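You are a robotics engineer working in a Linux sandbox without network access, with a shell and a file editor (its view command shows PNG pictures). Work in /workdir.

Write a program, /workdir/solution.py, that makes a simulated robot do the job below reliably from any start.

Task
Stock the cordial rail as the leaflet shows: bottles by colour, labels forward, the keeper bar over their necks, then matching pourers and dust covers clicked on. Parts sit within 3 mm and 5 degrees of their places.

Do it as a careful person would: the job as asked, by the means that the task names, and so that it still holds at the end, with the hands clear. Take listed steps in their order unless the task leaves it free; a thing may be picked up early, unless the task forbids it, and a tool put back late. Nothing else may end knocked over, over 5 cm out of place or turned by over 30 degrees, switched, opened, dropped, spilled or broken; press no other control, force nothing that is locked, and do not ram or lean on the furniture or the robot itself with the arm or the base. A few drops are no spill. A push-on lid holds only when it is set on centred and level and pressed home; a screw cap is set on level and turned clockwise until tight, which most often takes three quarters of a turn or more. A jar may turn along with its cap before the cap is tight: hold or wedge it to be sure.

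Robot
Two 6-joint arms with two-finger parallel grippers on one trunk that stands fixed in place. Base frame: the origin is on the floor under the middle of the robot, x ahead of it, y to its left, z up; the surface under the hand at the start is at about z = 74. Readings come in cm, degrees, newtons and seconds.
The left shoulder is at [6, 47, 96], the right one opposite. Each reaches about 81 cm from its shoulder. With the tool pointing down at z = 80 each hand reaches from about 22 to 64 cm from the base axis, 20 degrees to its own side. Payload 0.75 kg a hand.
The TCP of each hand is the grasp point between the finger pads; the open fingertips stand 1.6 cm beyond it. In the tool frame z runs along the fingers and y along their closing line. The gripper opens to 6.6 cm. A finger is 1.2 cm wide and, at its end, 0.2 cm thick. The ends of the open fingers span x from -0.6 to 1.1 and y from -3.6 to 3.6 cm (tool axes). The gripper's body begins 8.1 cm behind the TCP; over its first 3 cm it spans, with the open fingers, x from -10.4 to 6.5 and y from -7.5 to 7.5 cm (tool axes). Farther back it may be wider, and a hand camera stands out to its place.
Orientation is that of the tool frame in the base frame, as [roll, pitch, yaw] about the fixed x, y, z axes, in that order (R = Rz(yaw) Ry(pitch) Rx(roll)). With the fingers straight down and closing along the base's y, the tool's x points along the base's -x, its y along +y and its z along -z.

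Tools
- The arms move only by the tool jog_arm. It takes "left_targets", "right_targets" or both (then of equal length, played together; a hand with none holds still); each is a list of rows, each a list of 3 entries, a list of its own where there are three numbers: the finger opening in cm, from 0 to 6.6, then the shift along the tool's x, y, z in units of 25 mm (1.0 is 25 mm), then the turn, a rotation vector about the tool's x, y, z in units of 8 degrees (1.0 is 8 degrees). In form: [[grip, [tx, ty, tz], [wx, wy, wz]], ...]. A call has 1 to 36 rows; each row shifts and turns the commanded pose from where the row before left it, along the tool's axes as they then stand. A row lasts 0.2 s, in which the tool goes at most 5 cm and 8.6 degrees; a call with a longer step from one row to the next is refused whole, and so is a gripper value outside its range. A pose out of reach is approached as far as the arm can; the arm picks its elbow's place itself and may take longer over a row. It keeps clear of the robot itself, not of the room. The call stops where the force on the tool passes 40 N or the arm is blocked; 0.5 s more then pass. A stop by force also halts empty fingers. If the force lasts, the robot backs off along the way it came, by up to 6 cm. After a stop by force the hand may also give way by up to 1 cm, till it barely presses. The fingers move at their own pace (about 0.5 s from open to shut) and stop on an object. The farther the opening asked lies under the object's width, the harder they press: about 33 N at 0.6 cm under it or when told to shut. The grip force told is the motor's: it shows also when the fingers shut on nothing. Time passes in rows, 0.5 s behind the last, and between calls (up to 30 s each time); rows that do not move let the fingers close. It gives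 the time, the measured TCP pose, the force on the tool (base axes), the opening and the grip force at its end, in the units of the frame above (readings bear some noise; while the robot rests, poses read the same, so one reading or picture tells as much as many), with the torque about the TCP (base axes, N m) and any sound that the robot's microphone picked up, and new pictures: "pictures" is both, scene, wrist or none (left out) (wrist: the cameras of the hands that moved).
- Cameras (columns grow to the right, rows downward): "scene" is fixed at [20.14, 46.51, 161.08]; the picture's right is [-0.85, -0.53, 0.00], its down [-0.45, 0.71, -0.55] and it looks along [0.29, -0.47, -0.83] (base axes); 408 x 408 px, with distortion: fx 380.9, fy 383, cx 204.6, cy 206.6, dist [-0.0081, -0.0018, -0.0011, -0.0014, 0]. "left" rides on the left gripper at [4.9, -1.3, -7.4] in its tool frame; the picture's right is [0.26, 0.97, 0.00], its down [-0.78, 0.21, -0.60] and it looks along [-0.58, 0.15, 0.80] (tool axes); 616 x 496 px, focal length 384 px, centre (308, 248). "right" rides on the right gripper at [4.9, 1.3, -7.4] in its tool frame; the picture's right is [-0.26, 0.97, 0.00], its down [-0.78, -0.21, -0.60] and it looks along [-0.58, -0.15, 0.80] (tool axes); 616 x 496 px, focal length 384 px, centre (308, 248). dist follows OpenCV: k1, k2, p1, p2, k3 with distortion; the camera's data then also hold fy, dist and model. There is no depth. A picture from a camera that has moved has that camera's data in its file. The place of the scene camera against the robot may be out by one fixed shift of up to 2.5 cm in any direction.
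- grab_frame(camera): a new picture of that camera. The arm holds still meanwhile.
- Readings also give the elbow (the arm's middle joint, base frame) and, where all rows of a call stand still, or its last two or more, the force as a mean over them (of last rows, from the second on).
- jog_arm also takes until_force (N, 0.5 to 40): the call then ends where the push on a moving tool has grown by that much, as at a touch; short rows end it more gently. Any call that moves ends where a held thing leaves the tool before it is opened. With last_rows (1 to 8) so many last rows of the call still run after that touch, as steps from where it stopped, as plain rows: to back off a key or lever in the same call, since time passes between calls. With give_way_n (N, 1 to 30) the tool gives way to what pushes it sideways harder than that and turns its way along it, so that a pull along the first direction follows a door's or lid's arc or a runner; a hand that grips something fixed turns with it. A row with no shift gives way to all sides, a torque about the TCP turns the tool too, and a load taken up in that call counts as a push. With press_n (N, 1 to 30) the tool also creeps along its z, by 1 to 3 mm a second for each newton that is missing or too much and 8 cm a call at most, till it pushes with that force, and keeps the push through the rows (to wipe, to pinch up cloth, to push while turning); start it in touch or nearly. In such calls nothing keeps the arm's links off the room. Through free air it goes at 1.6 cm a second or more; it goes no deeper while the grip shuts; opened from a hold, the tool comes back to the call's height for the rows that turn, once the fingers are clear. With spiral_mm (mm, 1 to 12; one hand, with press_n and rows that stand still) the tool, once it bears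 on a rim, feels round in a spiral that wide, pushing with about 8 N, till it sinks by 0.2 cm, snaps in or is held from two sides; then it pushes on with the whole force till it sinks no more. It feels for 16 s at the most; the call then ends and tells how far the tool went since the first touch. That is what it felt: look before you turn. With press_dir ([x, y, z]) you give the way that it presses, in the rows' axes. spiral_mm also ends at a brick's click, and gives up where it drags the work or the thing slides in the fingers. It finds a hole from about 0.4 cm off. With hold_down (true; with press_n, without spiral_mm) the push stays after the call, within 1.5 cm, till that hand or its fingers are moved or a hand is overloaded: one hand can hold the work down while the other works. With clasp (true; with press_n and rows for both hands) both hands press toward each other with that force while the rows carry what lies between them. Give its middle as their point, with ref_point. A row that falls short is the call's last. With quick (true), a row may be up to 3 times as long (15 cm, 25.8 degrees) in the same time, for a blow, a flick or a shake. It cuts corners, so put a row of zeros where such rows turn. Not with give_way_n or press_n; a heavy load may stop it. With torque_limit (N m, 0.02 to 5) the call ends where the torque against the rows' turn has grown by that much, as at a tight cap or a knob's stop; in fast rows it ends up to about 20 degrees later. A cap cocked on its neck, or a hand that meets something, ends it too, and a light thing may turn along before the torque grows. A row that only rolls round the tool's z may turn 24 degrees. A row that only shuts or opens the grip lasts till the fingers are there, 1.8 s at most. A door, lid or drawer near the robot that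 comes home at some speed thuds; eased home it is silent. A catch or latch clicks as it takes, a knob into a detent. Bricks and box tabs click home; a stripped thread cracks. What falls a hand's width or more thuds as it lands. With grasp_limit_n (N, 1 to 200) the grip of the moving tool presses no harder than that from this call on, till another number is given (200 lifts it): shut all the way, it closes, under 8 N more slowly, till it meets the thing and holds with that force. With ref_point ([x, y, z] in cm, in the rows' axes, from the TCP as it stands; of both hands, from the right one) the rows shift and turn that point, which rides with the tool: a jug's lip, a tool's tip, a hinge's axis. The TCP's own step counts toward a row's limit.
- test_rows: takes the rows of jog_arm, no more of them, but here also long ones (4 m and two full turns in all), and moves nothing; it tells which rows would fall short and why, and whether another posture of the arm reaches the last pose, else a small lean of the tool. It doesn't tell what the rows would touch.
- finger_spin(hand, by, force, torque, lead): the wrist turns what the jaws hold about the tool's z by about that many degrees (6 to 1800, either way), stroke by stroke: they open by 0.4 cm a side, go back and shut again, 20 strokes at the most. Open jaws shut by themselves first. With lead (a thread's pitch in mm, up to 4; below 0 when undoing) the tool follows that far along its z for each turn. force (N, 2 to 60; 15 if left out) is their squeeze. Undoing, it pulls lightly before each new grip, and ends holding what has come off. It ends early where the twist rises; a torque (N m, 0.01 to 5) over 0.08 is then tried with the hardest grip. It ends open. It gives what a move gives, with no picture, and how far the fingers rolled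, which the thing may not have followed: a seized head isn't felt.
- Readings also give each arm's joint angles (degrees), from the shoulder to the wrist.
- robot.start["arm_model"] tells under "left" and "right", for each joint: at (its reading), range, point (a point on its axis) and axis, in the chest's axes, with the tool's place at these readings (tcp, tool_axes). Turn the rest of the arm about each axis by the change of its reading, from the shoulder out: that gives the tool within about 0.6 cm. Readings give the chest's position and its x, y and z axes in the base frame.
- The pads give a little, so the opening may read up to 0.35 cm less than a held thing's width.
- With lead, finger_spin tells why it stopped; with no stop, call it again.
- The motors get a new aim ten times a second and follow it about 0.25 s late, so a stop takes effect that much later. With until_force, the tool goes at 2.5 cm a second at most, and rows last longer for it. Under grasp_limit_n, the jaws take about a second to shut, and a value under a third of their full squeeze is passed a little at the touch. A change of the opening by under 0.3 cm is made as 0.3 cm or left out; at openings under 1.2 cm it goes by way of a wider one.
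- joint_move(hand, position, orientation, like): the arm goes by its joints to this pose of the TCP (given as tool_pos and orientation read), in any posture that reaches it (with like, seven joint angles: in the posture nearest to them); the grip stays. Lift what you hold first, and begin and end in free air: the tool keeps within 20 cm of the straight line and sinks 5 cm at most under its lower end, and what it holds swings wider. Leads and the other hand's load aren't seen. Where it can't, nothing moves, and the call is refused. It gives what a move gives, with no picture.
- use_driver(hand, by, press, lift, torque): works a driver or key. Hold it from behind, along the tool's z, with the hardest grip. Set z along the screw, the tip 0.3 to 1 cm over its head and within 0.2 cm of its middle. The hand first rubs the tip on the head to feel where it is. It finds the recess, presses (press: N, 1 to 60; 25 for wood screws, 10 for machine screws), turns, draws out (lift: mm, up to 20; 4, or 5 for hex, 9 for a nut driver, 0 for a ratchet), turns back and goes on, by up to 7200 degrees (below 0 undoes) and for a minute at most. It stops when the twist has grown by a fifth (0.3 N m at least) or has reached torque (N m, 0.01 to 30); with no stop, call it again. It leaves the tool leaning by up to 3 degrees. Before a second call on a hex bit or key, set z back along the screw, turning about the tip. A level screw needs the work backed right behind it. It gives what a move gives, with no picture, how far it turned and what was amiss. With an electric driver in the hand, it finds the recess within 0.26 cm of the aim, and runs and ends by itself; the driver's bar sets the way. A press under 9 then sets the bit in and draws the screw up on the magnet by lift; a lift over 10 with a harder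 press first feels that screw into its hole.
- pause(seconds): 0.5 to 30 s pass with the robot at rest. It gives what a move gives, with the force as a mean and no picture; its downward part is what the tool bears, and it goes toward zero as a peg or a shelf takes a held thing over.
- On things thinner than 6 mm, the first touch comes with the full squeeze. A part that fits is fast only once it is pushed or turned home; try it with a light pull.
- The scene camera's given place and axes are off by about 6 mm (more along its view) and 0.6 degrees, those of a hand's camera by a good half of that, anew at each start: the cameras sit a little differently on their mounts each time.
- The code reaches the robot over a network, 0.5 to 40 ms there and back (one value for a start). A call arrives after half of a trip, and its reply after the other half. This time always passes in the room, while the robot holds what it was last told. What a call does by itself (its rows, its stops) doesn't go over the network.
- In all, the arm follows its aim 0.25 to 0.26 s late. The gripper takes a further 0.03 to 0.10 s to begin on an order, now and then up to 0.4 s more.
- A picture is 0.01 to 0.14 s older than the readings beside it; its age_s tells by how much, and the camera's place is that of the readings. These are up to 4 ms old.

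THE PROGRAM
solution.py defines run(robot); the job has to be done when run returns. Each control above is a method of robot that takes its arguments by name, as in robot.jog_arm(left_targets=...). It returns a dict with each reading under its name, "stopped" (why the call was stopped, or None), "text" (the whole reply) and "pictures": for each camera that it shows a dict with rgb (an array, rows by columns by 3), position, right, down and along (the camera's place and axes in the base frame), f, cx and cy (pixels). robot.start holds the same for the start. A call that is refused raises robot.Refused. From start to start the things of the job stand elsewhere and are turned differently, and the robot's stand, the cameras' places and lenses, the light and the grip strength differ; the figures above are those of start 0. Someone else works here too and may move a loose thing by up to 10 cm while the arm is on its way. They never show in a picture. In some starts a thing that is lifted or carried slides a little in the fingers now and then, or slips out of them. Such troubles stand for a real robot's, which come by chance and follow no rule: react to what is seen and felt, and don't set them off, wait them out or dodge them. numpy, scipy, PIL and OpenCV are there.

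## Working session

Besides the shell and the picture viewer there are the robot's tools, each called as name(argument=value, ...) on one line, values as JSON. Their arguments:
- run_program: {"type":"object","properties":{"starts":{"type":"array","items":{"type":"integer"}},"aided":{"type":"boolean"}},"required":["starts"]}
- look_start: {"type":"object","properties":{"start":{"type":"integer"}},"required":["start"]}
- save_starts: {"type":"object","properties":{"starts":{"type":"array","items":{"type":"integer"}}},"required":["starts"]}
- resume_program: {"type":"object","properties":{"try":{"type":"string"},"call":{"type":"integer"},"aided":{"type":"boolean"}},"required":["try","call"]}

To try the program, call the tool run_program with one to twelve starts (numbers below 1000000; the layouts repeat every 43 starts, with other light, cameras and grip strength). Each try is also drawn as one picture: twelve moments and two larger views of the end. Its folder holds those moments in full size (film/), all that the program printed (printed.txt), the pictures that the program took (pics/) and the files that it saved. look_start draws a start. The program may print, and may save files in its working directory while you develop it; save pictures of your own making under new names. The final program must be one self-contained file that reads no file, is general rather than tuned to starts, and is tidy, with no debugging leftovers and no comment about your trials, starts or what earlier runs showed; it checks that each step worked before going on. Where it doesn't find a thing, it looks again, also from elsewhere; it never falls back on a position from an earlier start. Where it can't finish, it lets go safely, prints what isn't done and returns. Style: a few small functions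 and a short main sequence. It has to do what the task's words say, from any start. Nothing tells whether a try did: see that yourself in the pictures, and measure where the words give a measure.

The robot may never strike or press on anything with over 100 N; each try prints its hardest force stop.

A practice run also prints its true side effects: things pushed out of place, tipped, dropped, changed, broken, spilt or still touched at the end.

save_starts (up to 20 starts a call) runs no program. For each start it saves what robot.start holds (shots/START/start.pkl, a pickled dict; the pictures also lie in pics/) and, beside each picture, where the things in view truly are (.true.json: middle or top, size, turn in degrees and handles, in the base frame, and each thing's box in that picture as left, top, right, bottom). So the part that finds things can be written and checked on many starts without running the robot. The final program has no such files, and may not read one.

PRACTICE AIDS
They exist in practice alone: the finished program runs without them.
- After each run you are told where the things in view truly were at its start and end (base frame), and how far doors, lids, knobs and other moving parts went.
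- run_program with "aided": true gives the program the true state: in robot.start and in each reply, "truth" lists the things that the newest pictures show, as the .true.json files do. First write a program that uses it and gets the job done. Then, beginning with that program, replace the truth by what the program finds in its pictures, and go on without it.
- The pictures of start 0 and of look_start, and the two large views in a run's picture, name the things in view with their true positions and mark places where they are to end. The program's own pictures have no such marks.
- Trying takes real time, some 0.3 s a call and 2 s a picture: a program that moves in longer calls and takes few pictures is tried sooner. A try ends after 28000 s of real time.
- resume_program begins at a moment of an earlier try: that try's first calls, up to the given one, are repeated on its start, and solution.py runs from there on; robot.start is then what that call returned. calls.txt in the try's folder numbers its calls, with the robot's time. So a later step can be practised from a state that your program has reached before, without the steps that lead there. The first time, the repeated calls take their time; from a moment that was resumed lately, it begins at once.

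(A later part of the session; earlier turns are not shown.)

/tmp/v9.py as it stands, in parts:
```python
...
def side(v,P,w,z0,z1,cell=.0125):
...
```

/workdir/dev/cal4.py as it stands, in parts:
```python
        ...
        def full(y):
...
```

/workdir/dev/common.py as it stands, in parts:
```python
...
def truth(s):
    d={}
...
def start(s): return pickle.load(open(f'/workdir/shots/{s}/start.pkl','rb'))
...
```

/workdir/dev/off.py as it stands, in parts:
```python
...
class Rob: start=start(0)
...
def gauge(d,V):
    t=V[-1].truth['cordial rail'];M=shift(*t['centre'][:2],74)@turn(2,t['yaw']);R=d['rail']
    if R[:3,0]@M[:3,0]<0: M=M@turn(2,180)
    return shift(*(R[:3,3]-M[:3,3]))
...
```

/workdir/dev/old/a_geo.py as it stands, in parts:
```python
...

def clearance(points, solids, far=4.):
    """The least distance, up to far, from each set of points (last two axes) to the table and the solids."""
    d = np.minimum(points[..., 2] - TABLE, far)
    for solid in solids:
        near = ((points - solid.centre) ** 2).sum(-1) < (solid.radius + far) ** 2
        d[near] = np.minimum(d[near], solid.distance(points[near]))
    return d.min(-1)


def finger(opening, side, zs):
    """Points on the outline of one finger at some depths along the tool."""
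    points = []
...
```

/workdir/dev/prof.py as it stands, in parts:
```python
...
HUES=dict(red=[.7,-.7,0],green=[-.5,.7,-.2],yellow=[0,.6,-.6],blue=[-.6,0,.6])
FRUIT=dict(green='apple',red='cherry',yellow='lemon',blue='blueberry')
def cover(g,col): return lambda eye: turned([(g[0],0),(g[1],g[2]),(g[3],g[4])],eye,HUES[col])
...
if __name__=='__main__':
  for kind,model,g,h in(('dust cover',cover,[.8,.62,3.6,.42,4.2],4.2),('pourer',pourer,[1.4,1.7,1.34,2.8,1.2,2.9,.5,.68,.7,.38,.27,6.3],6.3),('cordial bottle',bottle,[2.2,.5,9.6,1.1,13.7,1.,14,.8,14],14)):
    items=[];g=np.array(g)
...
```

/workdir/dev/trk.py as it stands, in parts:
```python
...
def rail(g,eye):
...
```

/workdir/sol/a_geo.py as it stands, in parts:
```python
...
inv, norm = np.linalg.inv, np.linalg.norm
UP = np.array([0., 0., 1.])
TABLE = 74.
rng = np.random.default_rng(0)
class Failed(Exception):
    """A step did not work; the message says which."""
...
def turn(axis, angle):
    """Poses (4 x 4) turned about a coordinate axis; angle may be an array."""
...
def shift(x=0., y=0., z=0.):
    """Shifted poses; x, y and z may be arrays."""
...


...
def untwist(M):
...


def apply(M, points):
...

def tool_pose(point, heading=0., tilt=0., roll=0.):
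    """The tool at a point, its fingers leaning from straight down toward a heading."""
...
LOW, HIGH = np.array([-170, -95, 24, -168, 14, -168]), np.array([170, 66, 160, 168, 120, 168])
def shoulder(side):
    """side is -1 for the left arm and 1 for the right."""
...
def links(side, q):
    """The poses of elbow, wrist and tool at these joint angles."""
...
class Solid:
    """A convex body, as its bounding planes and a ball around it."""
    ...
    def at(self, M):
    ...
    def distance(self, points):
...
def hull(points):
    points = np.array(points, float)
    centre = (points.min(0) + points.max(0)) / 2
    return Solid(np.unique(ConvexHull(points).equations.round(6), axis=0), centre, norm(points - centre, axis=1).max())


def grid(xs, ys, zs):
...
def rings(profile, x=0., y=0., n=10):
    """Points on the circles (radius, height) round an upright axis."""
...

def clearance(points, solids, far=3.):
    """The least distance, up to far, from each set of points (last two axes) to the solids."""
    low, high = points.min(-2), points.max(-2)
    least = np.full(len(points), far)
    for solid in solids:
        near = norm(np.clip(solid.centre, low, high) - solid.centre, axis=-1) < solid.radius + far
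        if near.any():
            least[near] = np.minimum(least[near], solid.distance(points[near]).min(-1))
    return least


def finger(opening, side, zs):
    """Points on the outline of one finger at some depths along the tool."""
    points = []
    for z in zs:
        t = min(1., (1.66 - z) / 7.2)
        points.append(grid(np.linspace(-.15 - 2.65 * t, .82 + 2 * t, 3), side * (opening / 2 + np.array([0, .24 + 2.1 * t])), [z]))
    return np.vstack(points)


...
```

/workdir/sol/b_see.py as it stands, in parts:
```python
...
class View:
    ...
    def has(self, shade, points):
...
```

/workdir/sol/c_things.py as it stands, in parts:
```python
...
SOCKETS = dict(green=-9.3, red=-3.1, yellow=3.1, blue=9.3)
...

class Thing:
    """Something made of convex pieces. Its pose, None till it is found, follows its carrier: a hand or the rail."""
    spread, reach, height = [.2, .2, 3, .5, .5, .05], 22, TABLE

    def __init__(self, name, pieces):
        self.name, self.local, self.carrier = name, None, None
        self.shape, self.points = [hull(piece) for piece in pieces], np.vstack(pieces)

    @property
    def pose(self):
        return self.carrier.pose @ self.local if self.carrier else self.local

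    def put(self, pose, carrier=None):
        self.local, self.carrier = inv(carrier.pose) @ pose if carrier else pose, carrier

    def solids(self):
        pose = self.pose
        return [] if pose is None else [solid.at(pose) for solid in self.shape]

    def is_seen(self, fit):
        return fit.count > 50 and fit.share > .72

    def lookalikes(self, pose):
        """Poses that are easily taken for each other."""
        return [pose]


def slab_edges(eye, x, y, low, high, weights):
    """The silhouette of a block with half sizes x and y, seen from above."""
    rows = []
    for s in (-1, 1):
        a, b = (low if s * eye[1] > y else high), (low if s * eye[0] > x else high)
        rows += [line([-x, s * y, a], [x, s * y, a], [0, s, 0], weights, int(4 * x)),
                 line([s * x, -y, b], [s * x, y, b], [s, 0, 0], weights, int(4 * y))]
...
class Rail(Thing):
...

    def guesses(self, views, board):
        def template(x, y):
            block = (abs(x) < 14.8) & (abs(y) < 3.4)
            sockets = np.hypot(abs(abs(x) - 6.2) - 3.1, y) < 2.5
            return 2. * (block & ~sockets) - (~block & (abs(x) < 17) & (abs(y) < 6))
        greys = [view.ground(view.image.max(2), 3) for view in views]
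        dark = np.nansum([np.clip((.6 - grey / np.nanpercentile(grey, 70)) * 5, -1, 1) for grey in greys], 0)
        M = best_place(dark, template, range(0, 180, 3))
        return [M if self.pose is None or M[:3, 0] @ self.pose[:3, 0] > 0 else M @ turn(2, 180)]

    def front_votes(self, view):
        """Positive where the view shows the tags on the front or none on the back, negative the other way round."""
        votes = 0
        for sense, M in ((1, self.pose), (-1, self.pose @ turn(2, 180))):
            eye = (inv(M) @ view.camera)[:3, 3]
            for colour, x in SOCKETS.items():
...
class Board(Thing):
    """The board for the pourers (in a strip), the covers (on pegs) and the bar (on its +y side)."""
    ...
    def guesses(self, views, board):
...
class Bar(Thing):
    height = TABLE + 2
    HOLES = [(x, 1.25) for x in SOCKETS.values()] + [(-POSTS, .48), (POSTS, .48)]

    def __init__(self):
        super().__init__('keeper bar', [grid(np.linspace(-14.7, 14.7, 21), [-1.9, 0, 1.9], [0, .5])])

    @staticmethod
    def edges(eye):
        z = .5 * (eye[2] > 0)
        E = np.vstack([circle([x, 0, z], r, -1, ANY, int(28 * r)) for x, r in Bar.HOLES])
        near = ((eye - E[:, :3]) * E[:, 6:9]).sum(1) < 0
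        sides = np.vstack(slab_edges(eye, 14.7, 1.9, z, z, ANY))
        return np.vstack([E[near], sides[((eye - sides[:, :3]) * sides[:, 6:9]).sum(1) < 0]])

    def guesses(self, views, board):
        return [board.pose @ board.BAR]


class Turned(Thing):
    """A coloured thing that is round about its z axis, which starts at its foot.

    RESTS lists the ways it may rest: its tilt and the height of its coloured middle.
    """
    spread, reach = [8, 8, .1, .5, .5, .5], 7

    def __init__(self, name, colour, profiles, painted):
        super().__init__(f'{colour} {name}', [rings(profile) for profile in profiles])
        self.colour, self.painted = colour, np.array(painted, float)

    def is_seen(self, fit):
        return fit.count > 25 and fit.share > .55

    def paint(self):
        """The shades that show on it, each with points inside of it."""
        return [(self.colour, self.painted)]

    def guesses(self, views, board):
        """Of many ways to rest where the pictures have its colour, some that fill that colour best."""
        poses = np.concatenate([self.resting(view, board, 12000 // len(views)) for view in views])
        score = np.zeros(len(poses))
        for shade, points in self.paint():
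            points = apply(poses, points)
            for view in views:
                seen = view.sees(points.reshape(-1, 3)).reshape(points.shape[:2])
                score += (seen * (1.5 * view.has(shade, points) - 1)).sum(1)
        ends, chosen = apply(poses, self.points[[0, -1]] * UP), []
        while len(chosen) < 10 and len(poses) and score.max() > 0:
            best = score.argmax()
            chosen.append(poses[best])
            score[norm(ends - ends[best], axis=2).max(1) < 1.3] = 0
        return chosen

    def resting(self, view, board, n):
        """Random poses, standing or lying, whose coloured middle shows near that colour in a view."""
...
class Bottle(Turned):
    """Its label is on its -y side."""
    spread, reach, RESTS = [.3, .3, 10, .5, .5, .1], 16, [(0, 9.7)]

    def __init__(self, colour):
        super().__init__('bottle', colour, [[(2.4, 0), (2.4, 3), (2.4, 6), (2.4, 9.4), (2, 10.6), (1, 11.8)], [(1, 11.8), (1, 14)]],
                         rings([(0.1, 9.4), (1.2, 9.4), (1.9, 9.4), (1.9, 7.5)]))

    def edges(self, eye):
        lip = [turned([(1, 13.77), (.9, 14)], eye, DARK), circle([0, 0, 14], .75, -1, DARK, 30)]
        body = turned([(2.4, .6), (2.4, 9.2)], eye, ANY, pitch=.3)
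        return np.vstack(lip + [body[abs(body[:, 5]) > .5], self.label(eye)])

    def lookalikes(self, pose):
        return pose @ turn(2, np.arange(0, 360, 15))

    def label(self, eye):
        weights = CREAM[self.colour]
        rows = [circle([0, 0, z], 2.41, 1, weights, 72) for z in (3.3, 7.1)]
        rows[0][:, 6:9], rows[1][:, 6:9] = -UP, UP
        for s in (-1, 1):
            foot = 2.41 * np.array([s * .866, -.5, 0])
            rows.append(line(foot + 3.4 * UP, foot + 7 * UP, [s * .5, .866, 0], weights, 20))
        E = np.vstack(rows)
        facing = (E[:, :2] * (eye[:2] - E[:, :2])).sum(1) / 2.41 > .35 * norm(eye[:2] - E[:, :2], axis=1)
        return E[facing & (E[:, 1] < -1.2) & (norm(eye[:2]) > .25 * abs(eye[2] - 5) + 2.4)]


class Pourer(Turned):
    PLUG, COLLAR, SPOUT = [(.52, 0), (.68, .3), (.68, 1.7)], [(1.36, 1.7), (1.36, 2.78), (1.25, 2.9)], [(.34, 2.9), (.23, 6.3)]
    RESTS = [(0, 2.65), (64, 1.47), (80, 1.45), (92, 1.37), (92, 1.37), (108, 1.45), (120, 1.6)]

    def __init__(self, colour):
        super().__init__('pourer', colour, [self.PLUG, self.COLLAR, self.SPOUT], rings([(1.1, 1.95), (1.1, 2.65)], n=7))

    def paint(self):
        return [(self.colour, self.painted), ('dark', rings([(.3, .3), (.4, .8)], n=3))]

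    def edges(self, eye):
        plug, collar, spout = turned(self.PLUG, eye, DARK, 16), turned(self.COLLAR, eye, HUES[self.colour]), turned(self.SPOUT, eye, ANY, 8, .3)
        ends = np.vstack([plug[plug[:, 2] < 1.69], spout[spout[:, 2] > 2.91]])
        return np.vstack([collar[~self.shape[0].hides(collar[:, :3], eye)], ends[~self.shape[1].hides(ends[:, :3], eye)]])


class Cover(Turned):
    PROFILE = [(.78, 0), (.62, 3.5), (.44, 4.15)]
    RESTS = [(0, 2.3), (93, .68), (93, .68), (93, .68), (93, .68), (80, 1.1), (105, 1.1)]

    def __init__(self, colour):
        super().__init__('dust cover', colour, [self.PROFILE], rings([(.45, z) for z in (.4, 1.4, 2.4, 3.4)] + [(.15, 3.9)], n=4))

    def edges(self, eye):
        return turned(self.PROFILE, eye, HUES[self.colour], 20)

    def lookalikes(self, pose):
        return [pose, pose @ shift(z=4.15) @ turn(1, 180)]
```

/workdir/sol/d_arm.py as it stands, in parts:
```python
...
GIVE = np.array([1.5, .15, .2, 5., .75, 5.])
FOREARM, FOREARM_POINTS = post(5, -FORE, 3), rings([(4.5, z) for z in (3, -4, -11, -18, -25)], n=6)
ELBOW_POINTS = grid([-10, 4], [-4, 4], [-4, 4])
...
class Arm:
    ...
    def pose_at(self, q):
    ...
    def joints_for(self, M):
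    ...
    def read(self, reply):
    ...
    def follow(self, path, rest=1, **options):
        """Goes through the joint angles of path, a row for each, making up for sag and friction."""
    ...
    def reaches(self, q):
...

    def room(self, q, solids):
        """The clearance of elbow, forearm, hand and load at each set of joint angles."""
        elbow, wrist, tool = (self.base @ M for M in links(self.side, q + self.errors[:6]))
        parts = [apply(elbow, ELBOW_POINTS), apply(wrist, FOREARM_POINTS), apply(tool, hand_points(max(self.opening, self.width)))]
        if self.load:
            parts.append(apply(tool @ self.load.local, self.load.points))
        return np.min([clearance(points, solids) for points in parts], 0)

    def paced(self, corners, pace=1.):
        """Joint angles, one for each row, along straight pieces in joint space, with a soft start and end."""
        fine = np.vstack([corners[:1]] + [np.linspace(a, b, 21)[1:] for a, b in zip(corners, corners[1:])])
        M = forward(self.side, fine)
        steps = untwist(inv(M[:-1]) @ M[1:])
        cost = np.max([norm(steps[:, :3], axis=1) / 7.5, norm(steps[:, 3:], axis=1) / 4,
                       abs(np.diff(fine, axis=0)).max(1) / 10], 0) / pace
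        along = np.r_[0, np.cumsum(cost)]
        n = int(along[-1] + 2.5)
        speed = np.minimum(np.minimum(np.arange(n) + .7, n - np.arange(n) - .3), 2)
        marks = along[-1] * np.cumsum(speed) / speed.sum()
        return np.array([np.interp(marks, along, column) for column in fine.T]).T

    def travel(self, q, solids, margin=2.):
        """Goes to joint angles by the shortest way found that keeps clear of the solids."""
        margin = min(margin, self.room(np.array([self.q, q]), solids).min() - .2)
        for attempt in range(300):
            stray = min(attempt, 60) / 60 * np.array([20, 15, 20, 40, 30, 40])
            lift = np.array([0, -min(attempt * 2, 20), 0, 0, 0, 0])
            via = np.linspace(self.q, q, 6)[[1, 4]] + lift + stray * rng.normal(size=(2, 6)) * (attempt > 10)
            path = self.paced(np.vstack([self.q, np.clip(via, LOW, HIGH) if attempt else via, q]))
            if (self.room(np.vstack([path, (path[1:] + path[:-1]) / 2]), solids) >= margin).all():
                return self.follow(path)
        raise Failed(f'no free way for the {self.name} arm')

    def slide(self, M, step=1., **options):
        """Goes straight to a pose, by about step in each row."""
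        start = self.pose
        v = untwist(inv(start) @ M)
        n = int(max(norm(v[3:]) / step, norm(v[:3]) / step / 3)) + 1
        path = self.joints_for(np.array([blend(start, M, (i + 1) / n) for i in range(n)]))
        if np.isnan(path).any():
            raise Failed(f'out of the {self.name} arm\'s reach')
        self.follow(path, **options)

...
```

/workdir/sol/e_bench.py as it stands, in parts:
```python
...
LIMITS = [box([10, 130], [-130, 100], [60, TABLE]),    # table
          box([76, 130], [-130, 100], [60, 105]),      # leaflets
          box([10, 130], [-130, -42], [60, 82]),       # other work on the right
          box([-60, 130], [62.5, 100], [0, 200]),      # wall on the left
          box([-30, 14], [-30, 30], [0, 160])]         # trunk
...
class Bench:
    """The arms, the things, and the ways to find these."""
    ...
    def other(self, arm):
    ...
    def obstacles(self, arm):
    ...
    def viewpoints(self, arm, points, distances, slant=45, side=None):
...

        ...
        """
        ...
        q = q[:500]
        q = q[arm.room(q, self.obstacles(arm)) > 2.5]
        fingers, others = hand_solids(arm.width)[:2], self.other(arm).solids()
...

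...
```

```bash
cd /workdir/sol; python3 - <<'E'
s=open('a_geo.py').read()
a=s.index('def finger(');s=s[:a]+'''def finger(side, zs, n=3):
    """Points on the outline of one shut finger at some depths along the tool."""
    points = []
    for z in zs:
        t = min(1., (1.66 - z) / 7.2)
        points.append(grid(np.linspace(-.25 - 2.55 * t, .9 + 1.9 * t, n), side * np.array([0, .24 + 2.1 * t]), [z]))
    return np.vstack(points)


BODY = [grid([-2.4, 0, 2.4], np.linspace(-7.5, 7.5, 9), [-8.1, -10.8]),
        grid([3.8, 6.5], [-2.3, 0, 2.3], [-7.3, -10]),
        grid([-10.9, -8.5, -6], [-2.4, 0, 2.4], [-10.5, -14.2]),
        rings([(3.2, -13), (3.2, -16), (4, -19), (4, -22)], n=6)]
BODY_SOLIDS, FINGER_SOLIDS = [hull(points) for points in BODY], [hull(finger(s, [1.66, -5.5, -8.1])) for s in (-1, 1)]
HAND_POINTS = ([(finger(s, [1.66, 1.25, .8, .3, -.2, -.8, -1.4], 4), s, 0) for s in (-1, 1)] +
               [(finger(s, [-2.2, -3.2, -4.3, -5.5, -6.8], 5), s, .3) for s in (-1, 1)] +
               [(points, 0, .8) for points in BODY])


def hand_solids(opening):
    return [solid.at(shift(y=s * opening / 2)) for s, solid in zip((-1, 1), FINGER_SOLIDS)] + BODY_SOLIDS


def hand_room(tools, opening, solids):
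    """The clearance of a hand at each pose; its coarser parts count as a little larger than they are."""
    return np.min([clearance(apply(tools @ shift(y=s * opening / 2), points), solids) - extra
                   for points, s, extra in HAND_POINTS], 0)
'''
s=s.replace('''def clearance(points, solids, far=3.):
    """The least distance, up to far, from each set of points (last two axes) to the solids."""
    low, high = points.min(-2), points.max(-2)
    least = np.full(len(points), far)
    for solid in solids:
        near = norm(np.clip(solid.centre, low, high) - solid.centre, axis=-1) < solid.radius + far
        if near.any():
            least[near] = np.minimum(least[near], solid.distance(points[near]).min(-1))
    return least
''','''def clearance(points, solids, far=4.):
    """The least distance, up to far, from each set of points to the solids."""
    middles = points.mean(1)
    reach = far + norm(points - middles[:, None], axis=2).max(initial=0)
    least = np.full(len(points), far)
    for solid in solids:
        near = solid.distance(middles) < reach
        if near.any():
            least[near] = np.minimum(least[near], solid.distance(points[near]).min(1))
    return least
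''')
s=s.replace('''    return Solid(np.unique(ConvexHull(points).equations.round(6), axis=0), centre, norm(points - centre, axis=1).max())
''','''    planes = ConvexHull(points).equations
    _, first = np.unique(planes.round(4), axis=0, return_index=True)
    return Solid(planes[first], centre, norm(points - centre, axis=1).max())
''')
open('a_geo.py','w').write(s)

s=open('c_things.py').read()
s=s.replace('''                score += (seen * (1.5 * view.has(shade, points) - 1)).sum(1)
''','''                score += (seen * (view.has(shade, points) - .6 * (shade == self.colour))).sum(1)
''')
s=s.replace('''        return chosen

    def resting''','''        return chosen + [board.pose @ shift(x, *self.HOLDER) for x in board.HOLDERS if self.HOLDER and board.pose is not None]

    def resting''')
s=s.replace("spread, reach, RESTS = [.3, .3, 10, .5, .5, .1], 16, [(0, 9.7)]","spread, reach, RESTS, HOLDER = [.3, .3, 10, .5, .5, .1], 16, [(0, 9.7)], None")
s=s.replace("    RESTS = [(0, 2.65), (64, 1.47), (80, 1.45), (92, 1.37), (92, 1.37), (108, 1.45), (120, 1.6)]","    RESTS, HOLDER = [(64, 1.47), (80, 1.45), (92, 1.37), (92, 1.37), (108, 1.45), (120, 1.6)], (0, 1.1)")
s=s.replace("    RESTS = [(0, 2.3), (93, .68), (93, .68), (93, .68), (93, .68), (80, 1.1), (105, 1.1)]","    RESTS, HOLDER = [(0, 2.3), (93, .68), (93, .68), (93, .68), (93, .68), (80, 1.1), (105, 1.1)], (-6.2, .8)")
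s=s.replace("the height of its coloured middle.\n","the height of its coloured middle.\n    HOLDER is the y and z of its foot in the board's holders.\n")

# grasps
s=s.replace('''    def guesses(self, views, board):
        return [board.pose @ board.BAR]
''','''    def guesses(self, views, board):
        return [board.pose @ board.BAR]

    def twins(self, n):
        return turn(2, 180 * rng.integers(2, size=n))

    def grasps(self, n):
        """Across its edges from above, or by its faces from the side."""
        x, lean, flat = rng.uniform(-8, 8, n), rng.uniform(-70, 70, n), rng.random(n) < .4
        edges = shift(x, 0, .25) @ turn(1, 180 - lean) @ self.twins(n) @ shift(-.3, 0, -.6)
        x = np.where(flat, 6.2 * rng.integers(-1, 2, n), x)
        faces = self.twins(n) @ shift(x, -.7, .25) @ turn(2, lean * .8) @ turn(0, -90) @ self.twins(n) @ shift(-.3)
        cost = (x / 6) ** 2 + (lean / 50) ** 2 + 1.5 * flat
        return Grasps(np.where(flat[:, None, None], faces, edges), np.where(flat, .5, 3.8), cost, cost)
''')
s=s.replace('''class Thing:
''','''class Grasps:
    """Poses of the tool in a thing's frame, with the width between the pads and the costs for lifting and for fitting it."""

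    def __init__(self, poses, width, lifting, fitting):
        self.poses, self.width, self.lifting, self.fitting = poses, width, lifting, fitting

    def __getitem__(self, i):
        return Grasps(self.poses[i], self.width[i], self.lifting[i], self.fitting[i])


class Thing:
''',1)
s=s.replace('''    def paint(self):
        """The shades''','''    def twins(self, n):
        """Random turns that leave it looking the same."""
        return turn(2, rng.uniform(0, 360, n))

    @staticmethod
    def across(height, lean, depth):
        """Tool poses all round it that close across its axis; at lean 0 the fingers come from its top."""
        n = len(height)
        return (shift(z=height) @ turn(2, rng.uniform(0, 360, n)) @ turn(1, 180 - lean) @
                turn(2, 180 * rng.integers(2, size=n)) @ shift(-.3, 0, -depth))

    def paint(self):
        """The shades''')
s=s.replace('''    def lookalikes(self, pose):
        return pose @ turn(2, np.arange(0, 360, 15))
''','''    def lookalikes(self, pose):
        return pose @ turn(2, np.arange(0, 360, 15))

    def twins(self, n):
        return shift(np.zeros(n))

    def grasps(self, n):
        lean = rng.uniform(0, 85, n)
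        cost = (lean / 45) ** 2
        return Grasps(self.across(np.full(n, 13.05), lean, np.interp(lean, [0, 60], [.55, .3])), np.full(n, 2.), cost, cost)
''')
s=s.replace('''    def paint(self):
        return [(self.colour, self.painted), ('dark\'''','''    def grasps(self, n):
        """By the collar; to lift it, also by the plug or the spout."""
        piece, lean, depth = rng.choice(3, n, p=[.25, .5, .25]), rng.uniform(0, 150, n), rng.uniform(.3, 1.1, n)
        height = np.choose(piece, [rng.uniform(.4, .9, n), rng.uniform(2.2, 2.4, n), rng.uniform(4, 5.6, n)])
        width = np.choose(piece, [1.36, 2.72, .68 - .065 * (height - 2.9)])
        cost = np.choose(piece, [.5, 0, .7]) + (depth - .3) ** 2
        return Grasps(self.across(height, lean, depth), width, cost, np.where(piece == 1, cost + (lean / 70) ** 2, np.inf))

    def paint(self):
        return [(self.colour, self.painted), ('dark\'''')
s=s.replace('''        return [pose, pose @ shift(z=4.15) @ turn(1, 180)]
''','''        return [pose, pose @ shift(z=4.15) @ turn(1, 180)]

    def grasps(self, n):
        height, lean, depth = rng.uniform(.6, 3.4, n), rng.uniform(0, 150, n), rng.uniform(.3, 1.2, n)
        lowest = np.maximum(height - .6 - (1.66 - depth) * abs(np.cos(np.radians(lean))), 0)
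        cost = .2 * (height - 2) ** 2 + (depth - .3) ** 2
        return Grasps(self.across(height, lean, depth), 1.56 - .09 * lowest, cost, cost + (lean / 70) ** 2)
''')
# how each is lifted and fitted
s=s.replace('''    height = TABLE + 2
''','''    height, level, SEAT, DEPTH, LIFT, CLICKS = TABLE + 2, True, 12.8, 2.1, 3, False
''')
s=s.replace('''    """Its label is on its -y side."""
''','''    """Its label is on its -y side."""
    level, SEAT, DEPTH, LIFT, CLICKS = True, .9, 2.1, 3, False
''')
s=s.replace('''class Pourer(Turned):
''','''class Pourer(Turned):
    level, SEAT, DEPTH, LIFT, CLICKS = False, 13.2, 1.7, 4, True
''')
s=s.replace('''class Cover(Turned):
''','''class Cover(Turned):
    level, SEAT, DEPTH, LIFT, CLICKS = False, 16.1, 3.4, 4, True
''')
open('c_things.py','w').write(s)

s=open('d_arm.py').read()
a=s.index('    def room(self');b=s.index('    def paced(')
s=s[:a]+'''    def room(self, q, solids, opening=None, load=None):
        """The clearance of the arm at each set of joint angles, with points of a load in the tool's frame."""
        if opening is None:
            opening, load = max(self.opening, self.width), self.load and apply(self.load.local, self.load.points)
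        elbow, wrist, tool = (self.base @ M for M in links(self.side, q + self.errors[:6]))
        parts = [(elbow, ELBOW_POINTS), (wrist, FOREARM_POINTS)] + ([] if load is None else [(tool, load)])
        return np.min([clearance(apply(M, points), solids) for M, points in parts] + [hand_room(tool, opening, solids)], 0)

'''+s[b:]
a=s.index('    def travel(');b=s.index('    def slide(')
s=s[:a]+'''    def ways(self, start, end, level):
        """Ways between two sets of joint angles, the short ones first; level ones only turn the tool about the vertical."""
        A, B = self.pose_at(start), self.pose_at(end)
        swing = untwist(B @ inv(A))[2]
        for attempt in range(200):
            stray = rng.normal(size=(2, 6)) * (attempt > 15) * min(attempt, 80) / 80
            if level:
                vias = np.linspace(A[:3, 3], B[:3, 3], 12)[[1, 10]] + stray[:, :3] * 8 + 3 * min(attempt // 2, 6) * UP
                corners = np.vstack([A[:3, 3], vias, B[:3, 3]])
                t = np.linspace(0, 1, 40)
                x, y, z = (np.interp(t, [0, .2, .8, 1], column) for column in corners.T)
                angle = swing - 360 * np.sign(swing) * (attempt % 2)
                poses = shift(x, y, z) @ turn(2, angle * np.clip(1.25 * t - .125, 0, 1)) @ shift(*-A[:3, 3]) @ A
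                q = self.joints_for(poses)
                q += np.outer(t, end - q[-1])
                if self.reaches(q[3:-3]).all() and abs(np.diff(q, axis=0)).max() < 25 and abs(q - self.joints_for(poses)).max() < 20:
                    yield q
            else:
                vias = np.linspace(start, end, 6)[[1, 4]] + stray * [20, 15, 20, 40, 30, 40] - [0, min(2 * attempt, 20), 0, 0, 0, 0]
                yield np.vstack([start, np.clip(vias, LOW, HIGH) if attempt else vias, end])

    def free_way(self, start, end, solids, level=False, margin=1.5, **held):
        """The rows of the first way that keeps clear of the solids, or None."""
        ends = self.room(np.array([start, end]), solids, **held) - .2
        for corners in self.ways(start, end, level):
            path = self.paced(corners)
            q = np.vstack([path, (path[1:] + path[:-1]) / 2])
            apart = norm(self.pose_at(q)[:, None, :3, 3] - self.pose_at(np.array([start, end]))[:, :3, 3], axis=2)
            if (self.room(q, solids, **held) >= np.minimum(margin, (ends + .15 * apart).min(1))).all():
                return path

    def travel(self, q, solids):
        path = self.free_way(self.q, q, solids, bool(self.load and self.load.level))
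        if path is None:
            raise Failed(f'the {self.name} arm has no free way')
        self.follow(path)

'''+s[b:]
s=s.replace("np.linspace(a, b, 21)[1:] for a, b in zip(corners, corners[1:])","np.linspace(a, b, 2 + 60 // len(corners))[1:] for a, b in zip(corners, corners[1:])")
open('d_arm.py','w').write(s)
s=open('e_bench.py').read()
s=s.replace("q = q[arm.room(q, self.obstacles(arm)) > 2.5]","q = q[arm.room(q, self.obstacles(arm)) > 2]")
open('e_bench.py','w').write(s)
E
cat > f_plan.py <<'E'


# ----------------------------------------------------------------- planning

BACK, HOVER = 5., 1.5    # how far the tool stands off before a grasp, and a part above where it goes in


def strain(arm, q):
    """A cost that grows toward the joints' limits and is infinite beyond them."""
    margin = np.minimum(q - LOW, HIGH - q)
    return np.where(arm.reaches(q), np.exp(-np.nan_to_num(margin).clip(0) / [5, 3, 5, 5, 8, 5]).sum(-1) * 3, np.inf)


def lever(arm, q):
    """The turn in the soft joints of the wrist for each newton that pushes the tool up."""
    _, wrist, tool = links(arm.side, q)
    return abs((np.cross(tool[:, :3, 3] - wrist[:, :3, 3], UP) * wrist[:, :3, 2]).sum(1)) / 100 * GIVE[3]


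def stop_costs(arm, grasps, pose, cost, rise, solids, thing):
    """What it costs to come to and leave a thing at these grasps, and how wide to open there.

    The open hand moves along its fingers; with the thing in it, it moves straight up by rise.
    """
    tools = pose @ grasps.poses
    stops = [tools, tools @ shift(z=-BACK / 3), tools @ shift(z=-BACK), shift(z=rise / 3) @ tools, shift(z=rise) @ tools]
    q = np.array([arm.joints_for(M) for M in stops])
    cost = cost + strain(arm, q).max(0) + np.where(abs(q - q[0]).max((0, 2)) < 35, 0, np.inf)
    keep = np.argsort(cost)[:min(1200, np.isfinite(cost).sum())]
    q, grasps, total, opening = q[:, keep], grasps[keep], np.full(len(cost), np.inf), np.zeros(len(cost))
    own = np.min([hand_room(grasps.poses @ shift(z=-back), grasps.width + .1, thing.shape) for back in (0, .7, 1.5, 2.5)], 0)
    shut = np.min([arm.room(q[i], solids, grasps.width) for i in (0, 3, 4)], 0)
    for gap, price in ((.8, 0), (.5, .3), (.25, 1.2)):
        wide = np.maximum(grasps.width + 2 * gap, 1.3)
        room = np.min([shut] + [arm.room(q[i], solids, wide) for i in (0, 1, 2)], 0)
        here = np.where((own > -.03) & (room > -.1), cost[keep] + price + 2.5 * np.exp(-room / .25), np.inf)
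        better = here < total[keep]
        total[keep[better]], opening[keep[better]] = here[better], wide[better]
    return total, opening


class Hold:
    """One arm's hold on a thing: the tool's pose in the thing's frame, and the fingers' opening shut and open."""

    def __init__(self, arm, grasp, opening, cost):
        self.arm, self.pose, self.width, self.opening, self.cost = arm, grasp.poses, grasp.width, opening, cost
        self.grasp = grasp


def cheapest(arm, grasps, costs, n):
    cost, opening = costs
    return [Hold(arm, grasps[i], opening[i], cost[i]) for i in np.argsort(cost)[:n] if np.isfinite(cost[i])]


class Planner:
    """Finds how to bring a thing to its seat: in one hand, or from one hand to the other."""

    def __init__(self, bench, thing, seat):
        self.bench, self.thing, self.seat = bench, thing, seat
        self.solids = bench.limits + bench.solids(thing)

    def pick_costs(self, arm, grasps, pose):
        return stop_costs(arm, grasps, pose, grasps.lifting, self.thing.LIFT, self.solids, self.thing)

    def place_costs(self, arm, grasps, seats):
        thing = self.thing
        cost = grasps.fitting + np.nan_to_num(lever(arm, arm.joints_for(seats @ grasps.poses))) * (6 if thing.CLICKS else 1)
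        return stop_costs(arm, grasps, seats, cost, thing.DEPTH + HOVER, self.solids, thing)

    def direct(self, arm, pose):
        """The cheapest pair of holds, at the pose and at the seat, with the same grasp; None if there is none."""
        thing = self.thing
        grasps = thing.grasps(12000)
        seats = self.seat @ thing.twins(12000)
        fits = np.isfinite(grasps.fitting + strain(arm, arm.joints_for(pose @ grasps.poses)))
        grasps, seats = grasps[fits], seats[fits]
        if thing.level:
            fits = np.isfinite(strain(arm, arm.joints_for(seats @ grasps.poses)))
            grasps, seats = grasps[fits], seats[fits]
        pairs = []
        for pick in cheapest(arm, grasps, self.pick_costs(arm, grasps, pose), 300):
            pairs += [pick] * (2 if thing.level else 24)
        if not pairs:
            return None
        return self.best_pair(arm, pairs, pose)

    def best_pair(self, arm, picks, pose):
        thing = self.thing
        grasps = Grasps(*(np.array([getattr(pick.grasp, name) for pick in picks]) for name in ('poses', 'width', 'lifting', 'fitting')))
        seats = self.seat @ thing.twins(len(picks))
        before = np.array([pick.cost for pick in picks])
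        grasps.fitting = grasps.fitting + before
        cost, opening = self.place_costs(arm, grasps, seats)
        for i in np.argsort(cost)[:12]:
            if np.isfinite(cost[i]):
                ends = [shift(z=thing.LIFT) @ pose, shift(z=thing.DEPTH + HOVER) @ seats[i]] @ grasps.poses[i]
                if arm.free_way(*arm.joints_for(ends), self.solids, thing.level, opening=grasps.width[i],
                                load=apply(inv(grasps.poses[i]), thing.points)) is not None:
                    return cost[i], picks[i], seats[i], opening[i]
E
cd ../dev; cat > layout.py <<'E'
exec(open('/workdir/dev/off.py').read())
import time
FR=dict(green='apple',red='cherry',yellow='lemon',blue='blueberry')
def layout(s):
    T=truth(s);Rob.start=start(s);b=Bench(Rob);b.limits=LIMITS;F=truth(s)
    for k in range(s%43,46,43): T={**truth(k),**T}
    def flat(t,z,dy=0): return shift(*t['centre'][:2],z)@turn(2,t['yaw']+dy)
    if 'pourer board' not in T or 'cordial rail' not in T: return None
    b.rail.put(flat(T['cordial rail'],74));b.board.put(flat(T['pourer board'],74,90));b.bar.put(b.board.pose@Board.BAR)
    for th in b.bottles:
        if FR[th.colour]+' cordial bottle' not in T: return None
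        th.put(flat(T[FR[th.colour]+' cordial bottle'],74.8))
    for th in b.pourers+b.covers:
        if th.name not in T: continue
        t=T[th.name];best=None
        for sg in(1,-1):
            h=t['size'][2];off=(71 if isinstance(th,Pourer) else 83)*sg*(t['tilt']>1)
            M=shift(*t['centre'])@turn(2,t['yaw']+off)@turn(1,t['tilt'])@shift(z=-h/2);c=clearance(apply(M,th.points)[None],b.solids(th))[0]
            if best is None or c>best[0]: best=c,M
        th.put(best[1])
    for a in b.arms: a.q=a.joints_for(tool_pose([36,-42*a.side,108],0,10))
    return b
def seat(b,th): return b.rail.pose@shift(SOCKETS[th.colour] if th is not b.bar else 0,0,th.SEAT)
def desc(pose,G):
    M=pose@G;return f'tilt {np.degrees(np.arccos(-M[2,2])):.0f} cam {"over" if M[2,0]>0 else "under"}'
E
cat > /tmp/p1.py <<'E'
exec(open('layout.py').read())
for s in range(0,43):
    b=layout(s)
    if b is None: print(s,'incomplete');continue
    t0=time.time();out=[]
    for th in sorted(b.bottles,key=lambda t:-norm(seat(b,t)[:3,3]-shoulder(-1))):
        r=Planner(b,th,seat(b,th)).direct(b.left,th.pose);d=norm((seat(b,th)[:3,3]-shoulder(-1))[:2])
        out.append(f'{d:.0f}:'+('NONE' if not r else f'{r[0]:.1f} {desc(r[2],r[1].pose)}'));th.put(seat(b,th),b.rail)
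    th=b.bar
    for a in b.arms:
        r=Planner(b,th,seat(b,th)).direct(a,th.pose);out.append('bar '+('NONE' if not r else f'{r[0]:.1f} {desc(r[2],r[1].pose)}'))
    print(s,round(untwist(b.rail.pose)[2]),' | '.join(out),round(time.time()-t0),flush=True)
E
timeout 560 python3 /tmp/p1.py
```

```text
0 27 60:0.3 tilt 10 cam under | 57:0.3 tilt 2 cam over | 55:0.1 tilt 2 cam under | 54:NONE | bar NONE | bar NONE 17
1 108 69:1.6 tilt 36 cam under | 64:0.8 tilt 22 cam under | 59:0.4 tilt 9 cam over | 55:0.1 tilt 3 cam under | bar NONE | bar NONE 11
2 39 63:0.8 tilt 19 cam under | 61:NONE | 60:0.6 tilt 11 cam over | 60:0.4 tilt 10 cam over | bar NONE | bar 4.3 tilt 28 cam under 12
3 92 69:2.0 tilt 36 cam under | 65:NONE | 60:0.4 tilt 12 cam under | 56:0.1 tilt 3 cam over | bar NONE | bar NONE 11
4 -117 58:1.1 tilt 1 cam over | 56:0.1 tilt 2 cam under | 55:0.1 tilt 3 cam under | 54:0.1 tilt 0 cam over | bar NONE | bar NONE 11
5 80 67:1.5 tilt 32 cam under | 64:1.1 tilt 21 cam over | 61:0.5 tilt 14 cam under | 58:0.4 tilt 5 cam over | bar NONE | bar NONE 11
6 171 63:0.5 tilt 20 cam under | 57:0.2 tilt 6 cam under | 52:0.0 tilt 3 cam under | 46:0.0 tilt 0 cam over | bar NONE | bar NONE 10
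7 -166 62:0.5 tilt 18 cam under | 58:0.6 tilt 4 cam over | 55:0.1 tilt 3 cam under | 53:NONE | bar NONE | bar NONE 19
8 -47 66:0.8 tilt 27 cam under | 59:0.2 tilt 10 cam under | 53:0.0 tilt 3 cam under | 47:0.0 tilt 0 cam under | bar NONE | bar NONE 10
9 34 62:0.5 tilt 18 cam under | 61:0.4 tilt 14 cam under | 59:NONE | 59:NONE | bar NONE | bar 3.0 tilt 24 cam over 14
10 116 68:1.4 tilt 32 cam under | 62:0.8 tilt 17 cam under | 56:0.2 tilt 3 cam over | 51:0.0 tilt 0 cam under | bar NONE | bar NONE 10
11 35 59:0.3 tilt 9 cam under | 58:0.5 tilt 2 cam over | 57:0.2 tilt 2 cam over | 56:NONE | bar NONE | bar NONE 18
12 -108 63:0.8 tilt 18 cam under | 60:0.4 tilt 11 cam under | 58:0.9 tilt 3 cam over | 56:0.3 tilt 1 cam over | bar NONE | bar 4.0 tilt 44 cam under 10
13 96 64:0.9 tilt 23 cam under | 60:0.4 tilt 11 cam over | 56:0.1 tilt 3 cam under | 52:0.0 tilt 0 cam under | bar NONE | bar NONE 10
14 -113 59:0.6 tilt 7 cam over | 57:0.2 tilt 3 cam over | 54:0.1 tilt 3 cam under | 53:0.1 tilt 0 cam under | bar NONE | bar NONE 16
15 -57 64:0.6 tilt 22 cam under | 58:0.4 tilt 4 cam under | 52:0.0 tilt 2 cam under | 46:0.0 tilt 0 cam under | bar NONE | bar NONE 10
16 144 63:0.5 tilt 19 cam under | 57:0.2 tilt 3 cam under | 51:0.0 tilt 1 cam under | 44:0.0 tilt 0 cam under | bar NONE | bar NONE 12
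17 150 70:2.0 tilt 38 cam under | 64:0.7 tilt 22 cam under | 58:0.5 tilt 4 cam over | 52:0.1 tilt 3 cam under | bar NONE | bar NONE 12
18 24 65:0.9 tilt 23 cam under | 61:0.8 tilt 16 cam under | 59:1.4 tilt 4 cam over | 57:0.2 tilt 3 cam over | bar NONE | bar NONE 12
19 -90 72:3.0 tilt 46 cam under | 68:1.4 tilt 31 cam under | 64:0.6 tilt 22 cam under | 60:0.4 tilt 12 cam under | bar NONE | bar 9.0 tilt 45 cam under 9
20 -71 66:1.0 tilt 28 cam under | 61:0.3 tilt 14 cam under | 56:0.1 tilt 4 cam under | 51:0.0 tilt 2 cam under | bar NONE | bar NONE 10
21 incomplete
22 -88 61:0.5 tilt 14 cam under | 57:0.2 tilt 2 cam over | 53:0.0 tilt 3 cam under | 49:0.0 tilt 0 cam over | bar NONE | bar NONE 11
23 105 74:NONE | 69:NONE | 64:1.5 tilt 22 cam over | 59:0.5 tilt 7 cam over | bar NONE | bar NONE 4
24 -178 59:0.4 tilt 6 cam over | 54:0.0 tilt 3 cam under | 49:0.0 tilt 2 cam under | 44:0.0 tilt 0 cam under | bar NONE | bar NONE 12
25 -37 61:0.4 tilt 16 cam under | 55:0.1 tilt 3 cam under | 49:0.0 tilt 1 cam under | 43:0.1 tilt 0 cam over | bar NONE | bar NONE 13
26 -44 56:0.1 tilt 3 cam under | 50:0.0 tilt 1 cam under | 44:0.0 tilt 0 cam under | 38:0.0 tilt 0 cam over | bar NONE | bar NONE 13
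27 91 68:1.5 tilt 33 cam under | 63:0.7 tilt 20 cam under | 59:0.4 tilt 7 cam over | 55:0.1 tilt 3 cam under | bar NONE | bar 4.7 tilt 35 cam under 14
28 64 62:0.7 tilt 18 cam over | 59:0.4 tilt 9 cam over | 57:0.3 tilt 3 cam over | 56:0.1 tilt 4 cam under | bar NONE | bar 4.6 tilt 38 cam under 14
29 112 64:0.7 tilt 21 cam under | 58:0.6 tilt 3 cam over | 53:0.0 tilt 3 cam under | 47:0.0 tilt 0 cam over | bar NONE | bar NONE 11
30 -90 66:1.4 tilt 29 cam under | 62:0.4 tilt 16 cam under | 57:0.2 tilt 4 cam under | 54:0.1 tilt 0 cam over | bar NONE | bar 3.8 tilt 39 cam under 12
31 -24 69:1.6 tilt 35 cam under | 63:0.6 tilt 20 cam under | 58:0.3 tilt 4 cam over | 52:0.0 tilt 3 cam under | bar NONE | bar NONE 12
32 55 60:0.4 tilt 13 cam over | 59:0.6 tilt 5 cam over | 58:0.7 tilt 3 cam over | 58:0.3 tilt 4 cam over | bar NONE | bar 3.1 tilt 34 cam under 8
33 77 61:0.6 tilt 15 cam over | 57:0.2 tilt 3 cam over | 53:0.1 tilt 0 cam over | 50:0.0 tilt 0 cam over | bar NONE | bar 1.7 tilt 18 cam over 17
34 -55 73:3.3 tilt 48 cam over | 67:1.1 tilt 30 cam under | 61:0.3 tilt 14 cam under | 55:0.1 tilt 2 cam under | bar NONE | bar NONE 13
35 incomplete
36 -72 69:1.9 tilt 35 cam under | 64:0.6 tilt 23 cam under | 59:0.2 tilt 7 cam under | 54:0.1 tilt 1 cam under | bar NONE | bar NONE 10
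37 41 53:0.1 tilt 0 cam over | 51:0.0 tilt 0 cam under | 49:0.0 tilt 0 cam over | 47:0.0 tilt 0 cam over | bar NONE | bar NONE 12
38 29 56:0.1 tilt 4 cam under | 53:0.1 tilt 0 cam under | 51:0.0 tilt 0 cam under | 49:0.0 tilt 0 cam under | bar NONE | bar NONE 11
39 163 68:1.3 tilt 33 cam under | 62:0.4 tilt 18 cam under | 57:0.1 tilt 4 cam under | 51:0.0 tilt 2 cam under | bar NONE | bar NONE 11
40 34 58:0.5 tilt 4 cam over | 56:0.1 tilt 3 cam over | 55:0.1 tilt 0 cam over | 54:NONE | bar NONE | bar NONE 18
41 -113 66:1.5 tilt 27 cam over | 63:0.6 tilt 21 cam under | 61:0.3 tilt 15 cam under | 60:0.3 tilt 9 cam under | bar NONE | bar 3.9 tilt 29 cam under 13
42 -5 73:4.0 tilt 46 cam under | 68:3.5 tilt 33 cam under | 64:1.3 tilt 23 cam under | 60:NONE | bar NONE | bar 3.8 tilt 8 cam over 15
```

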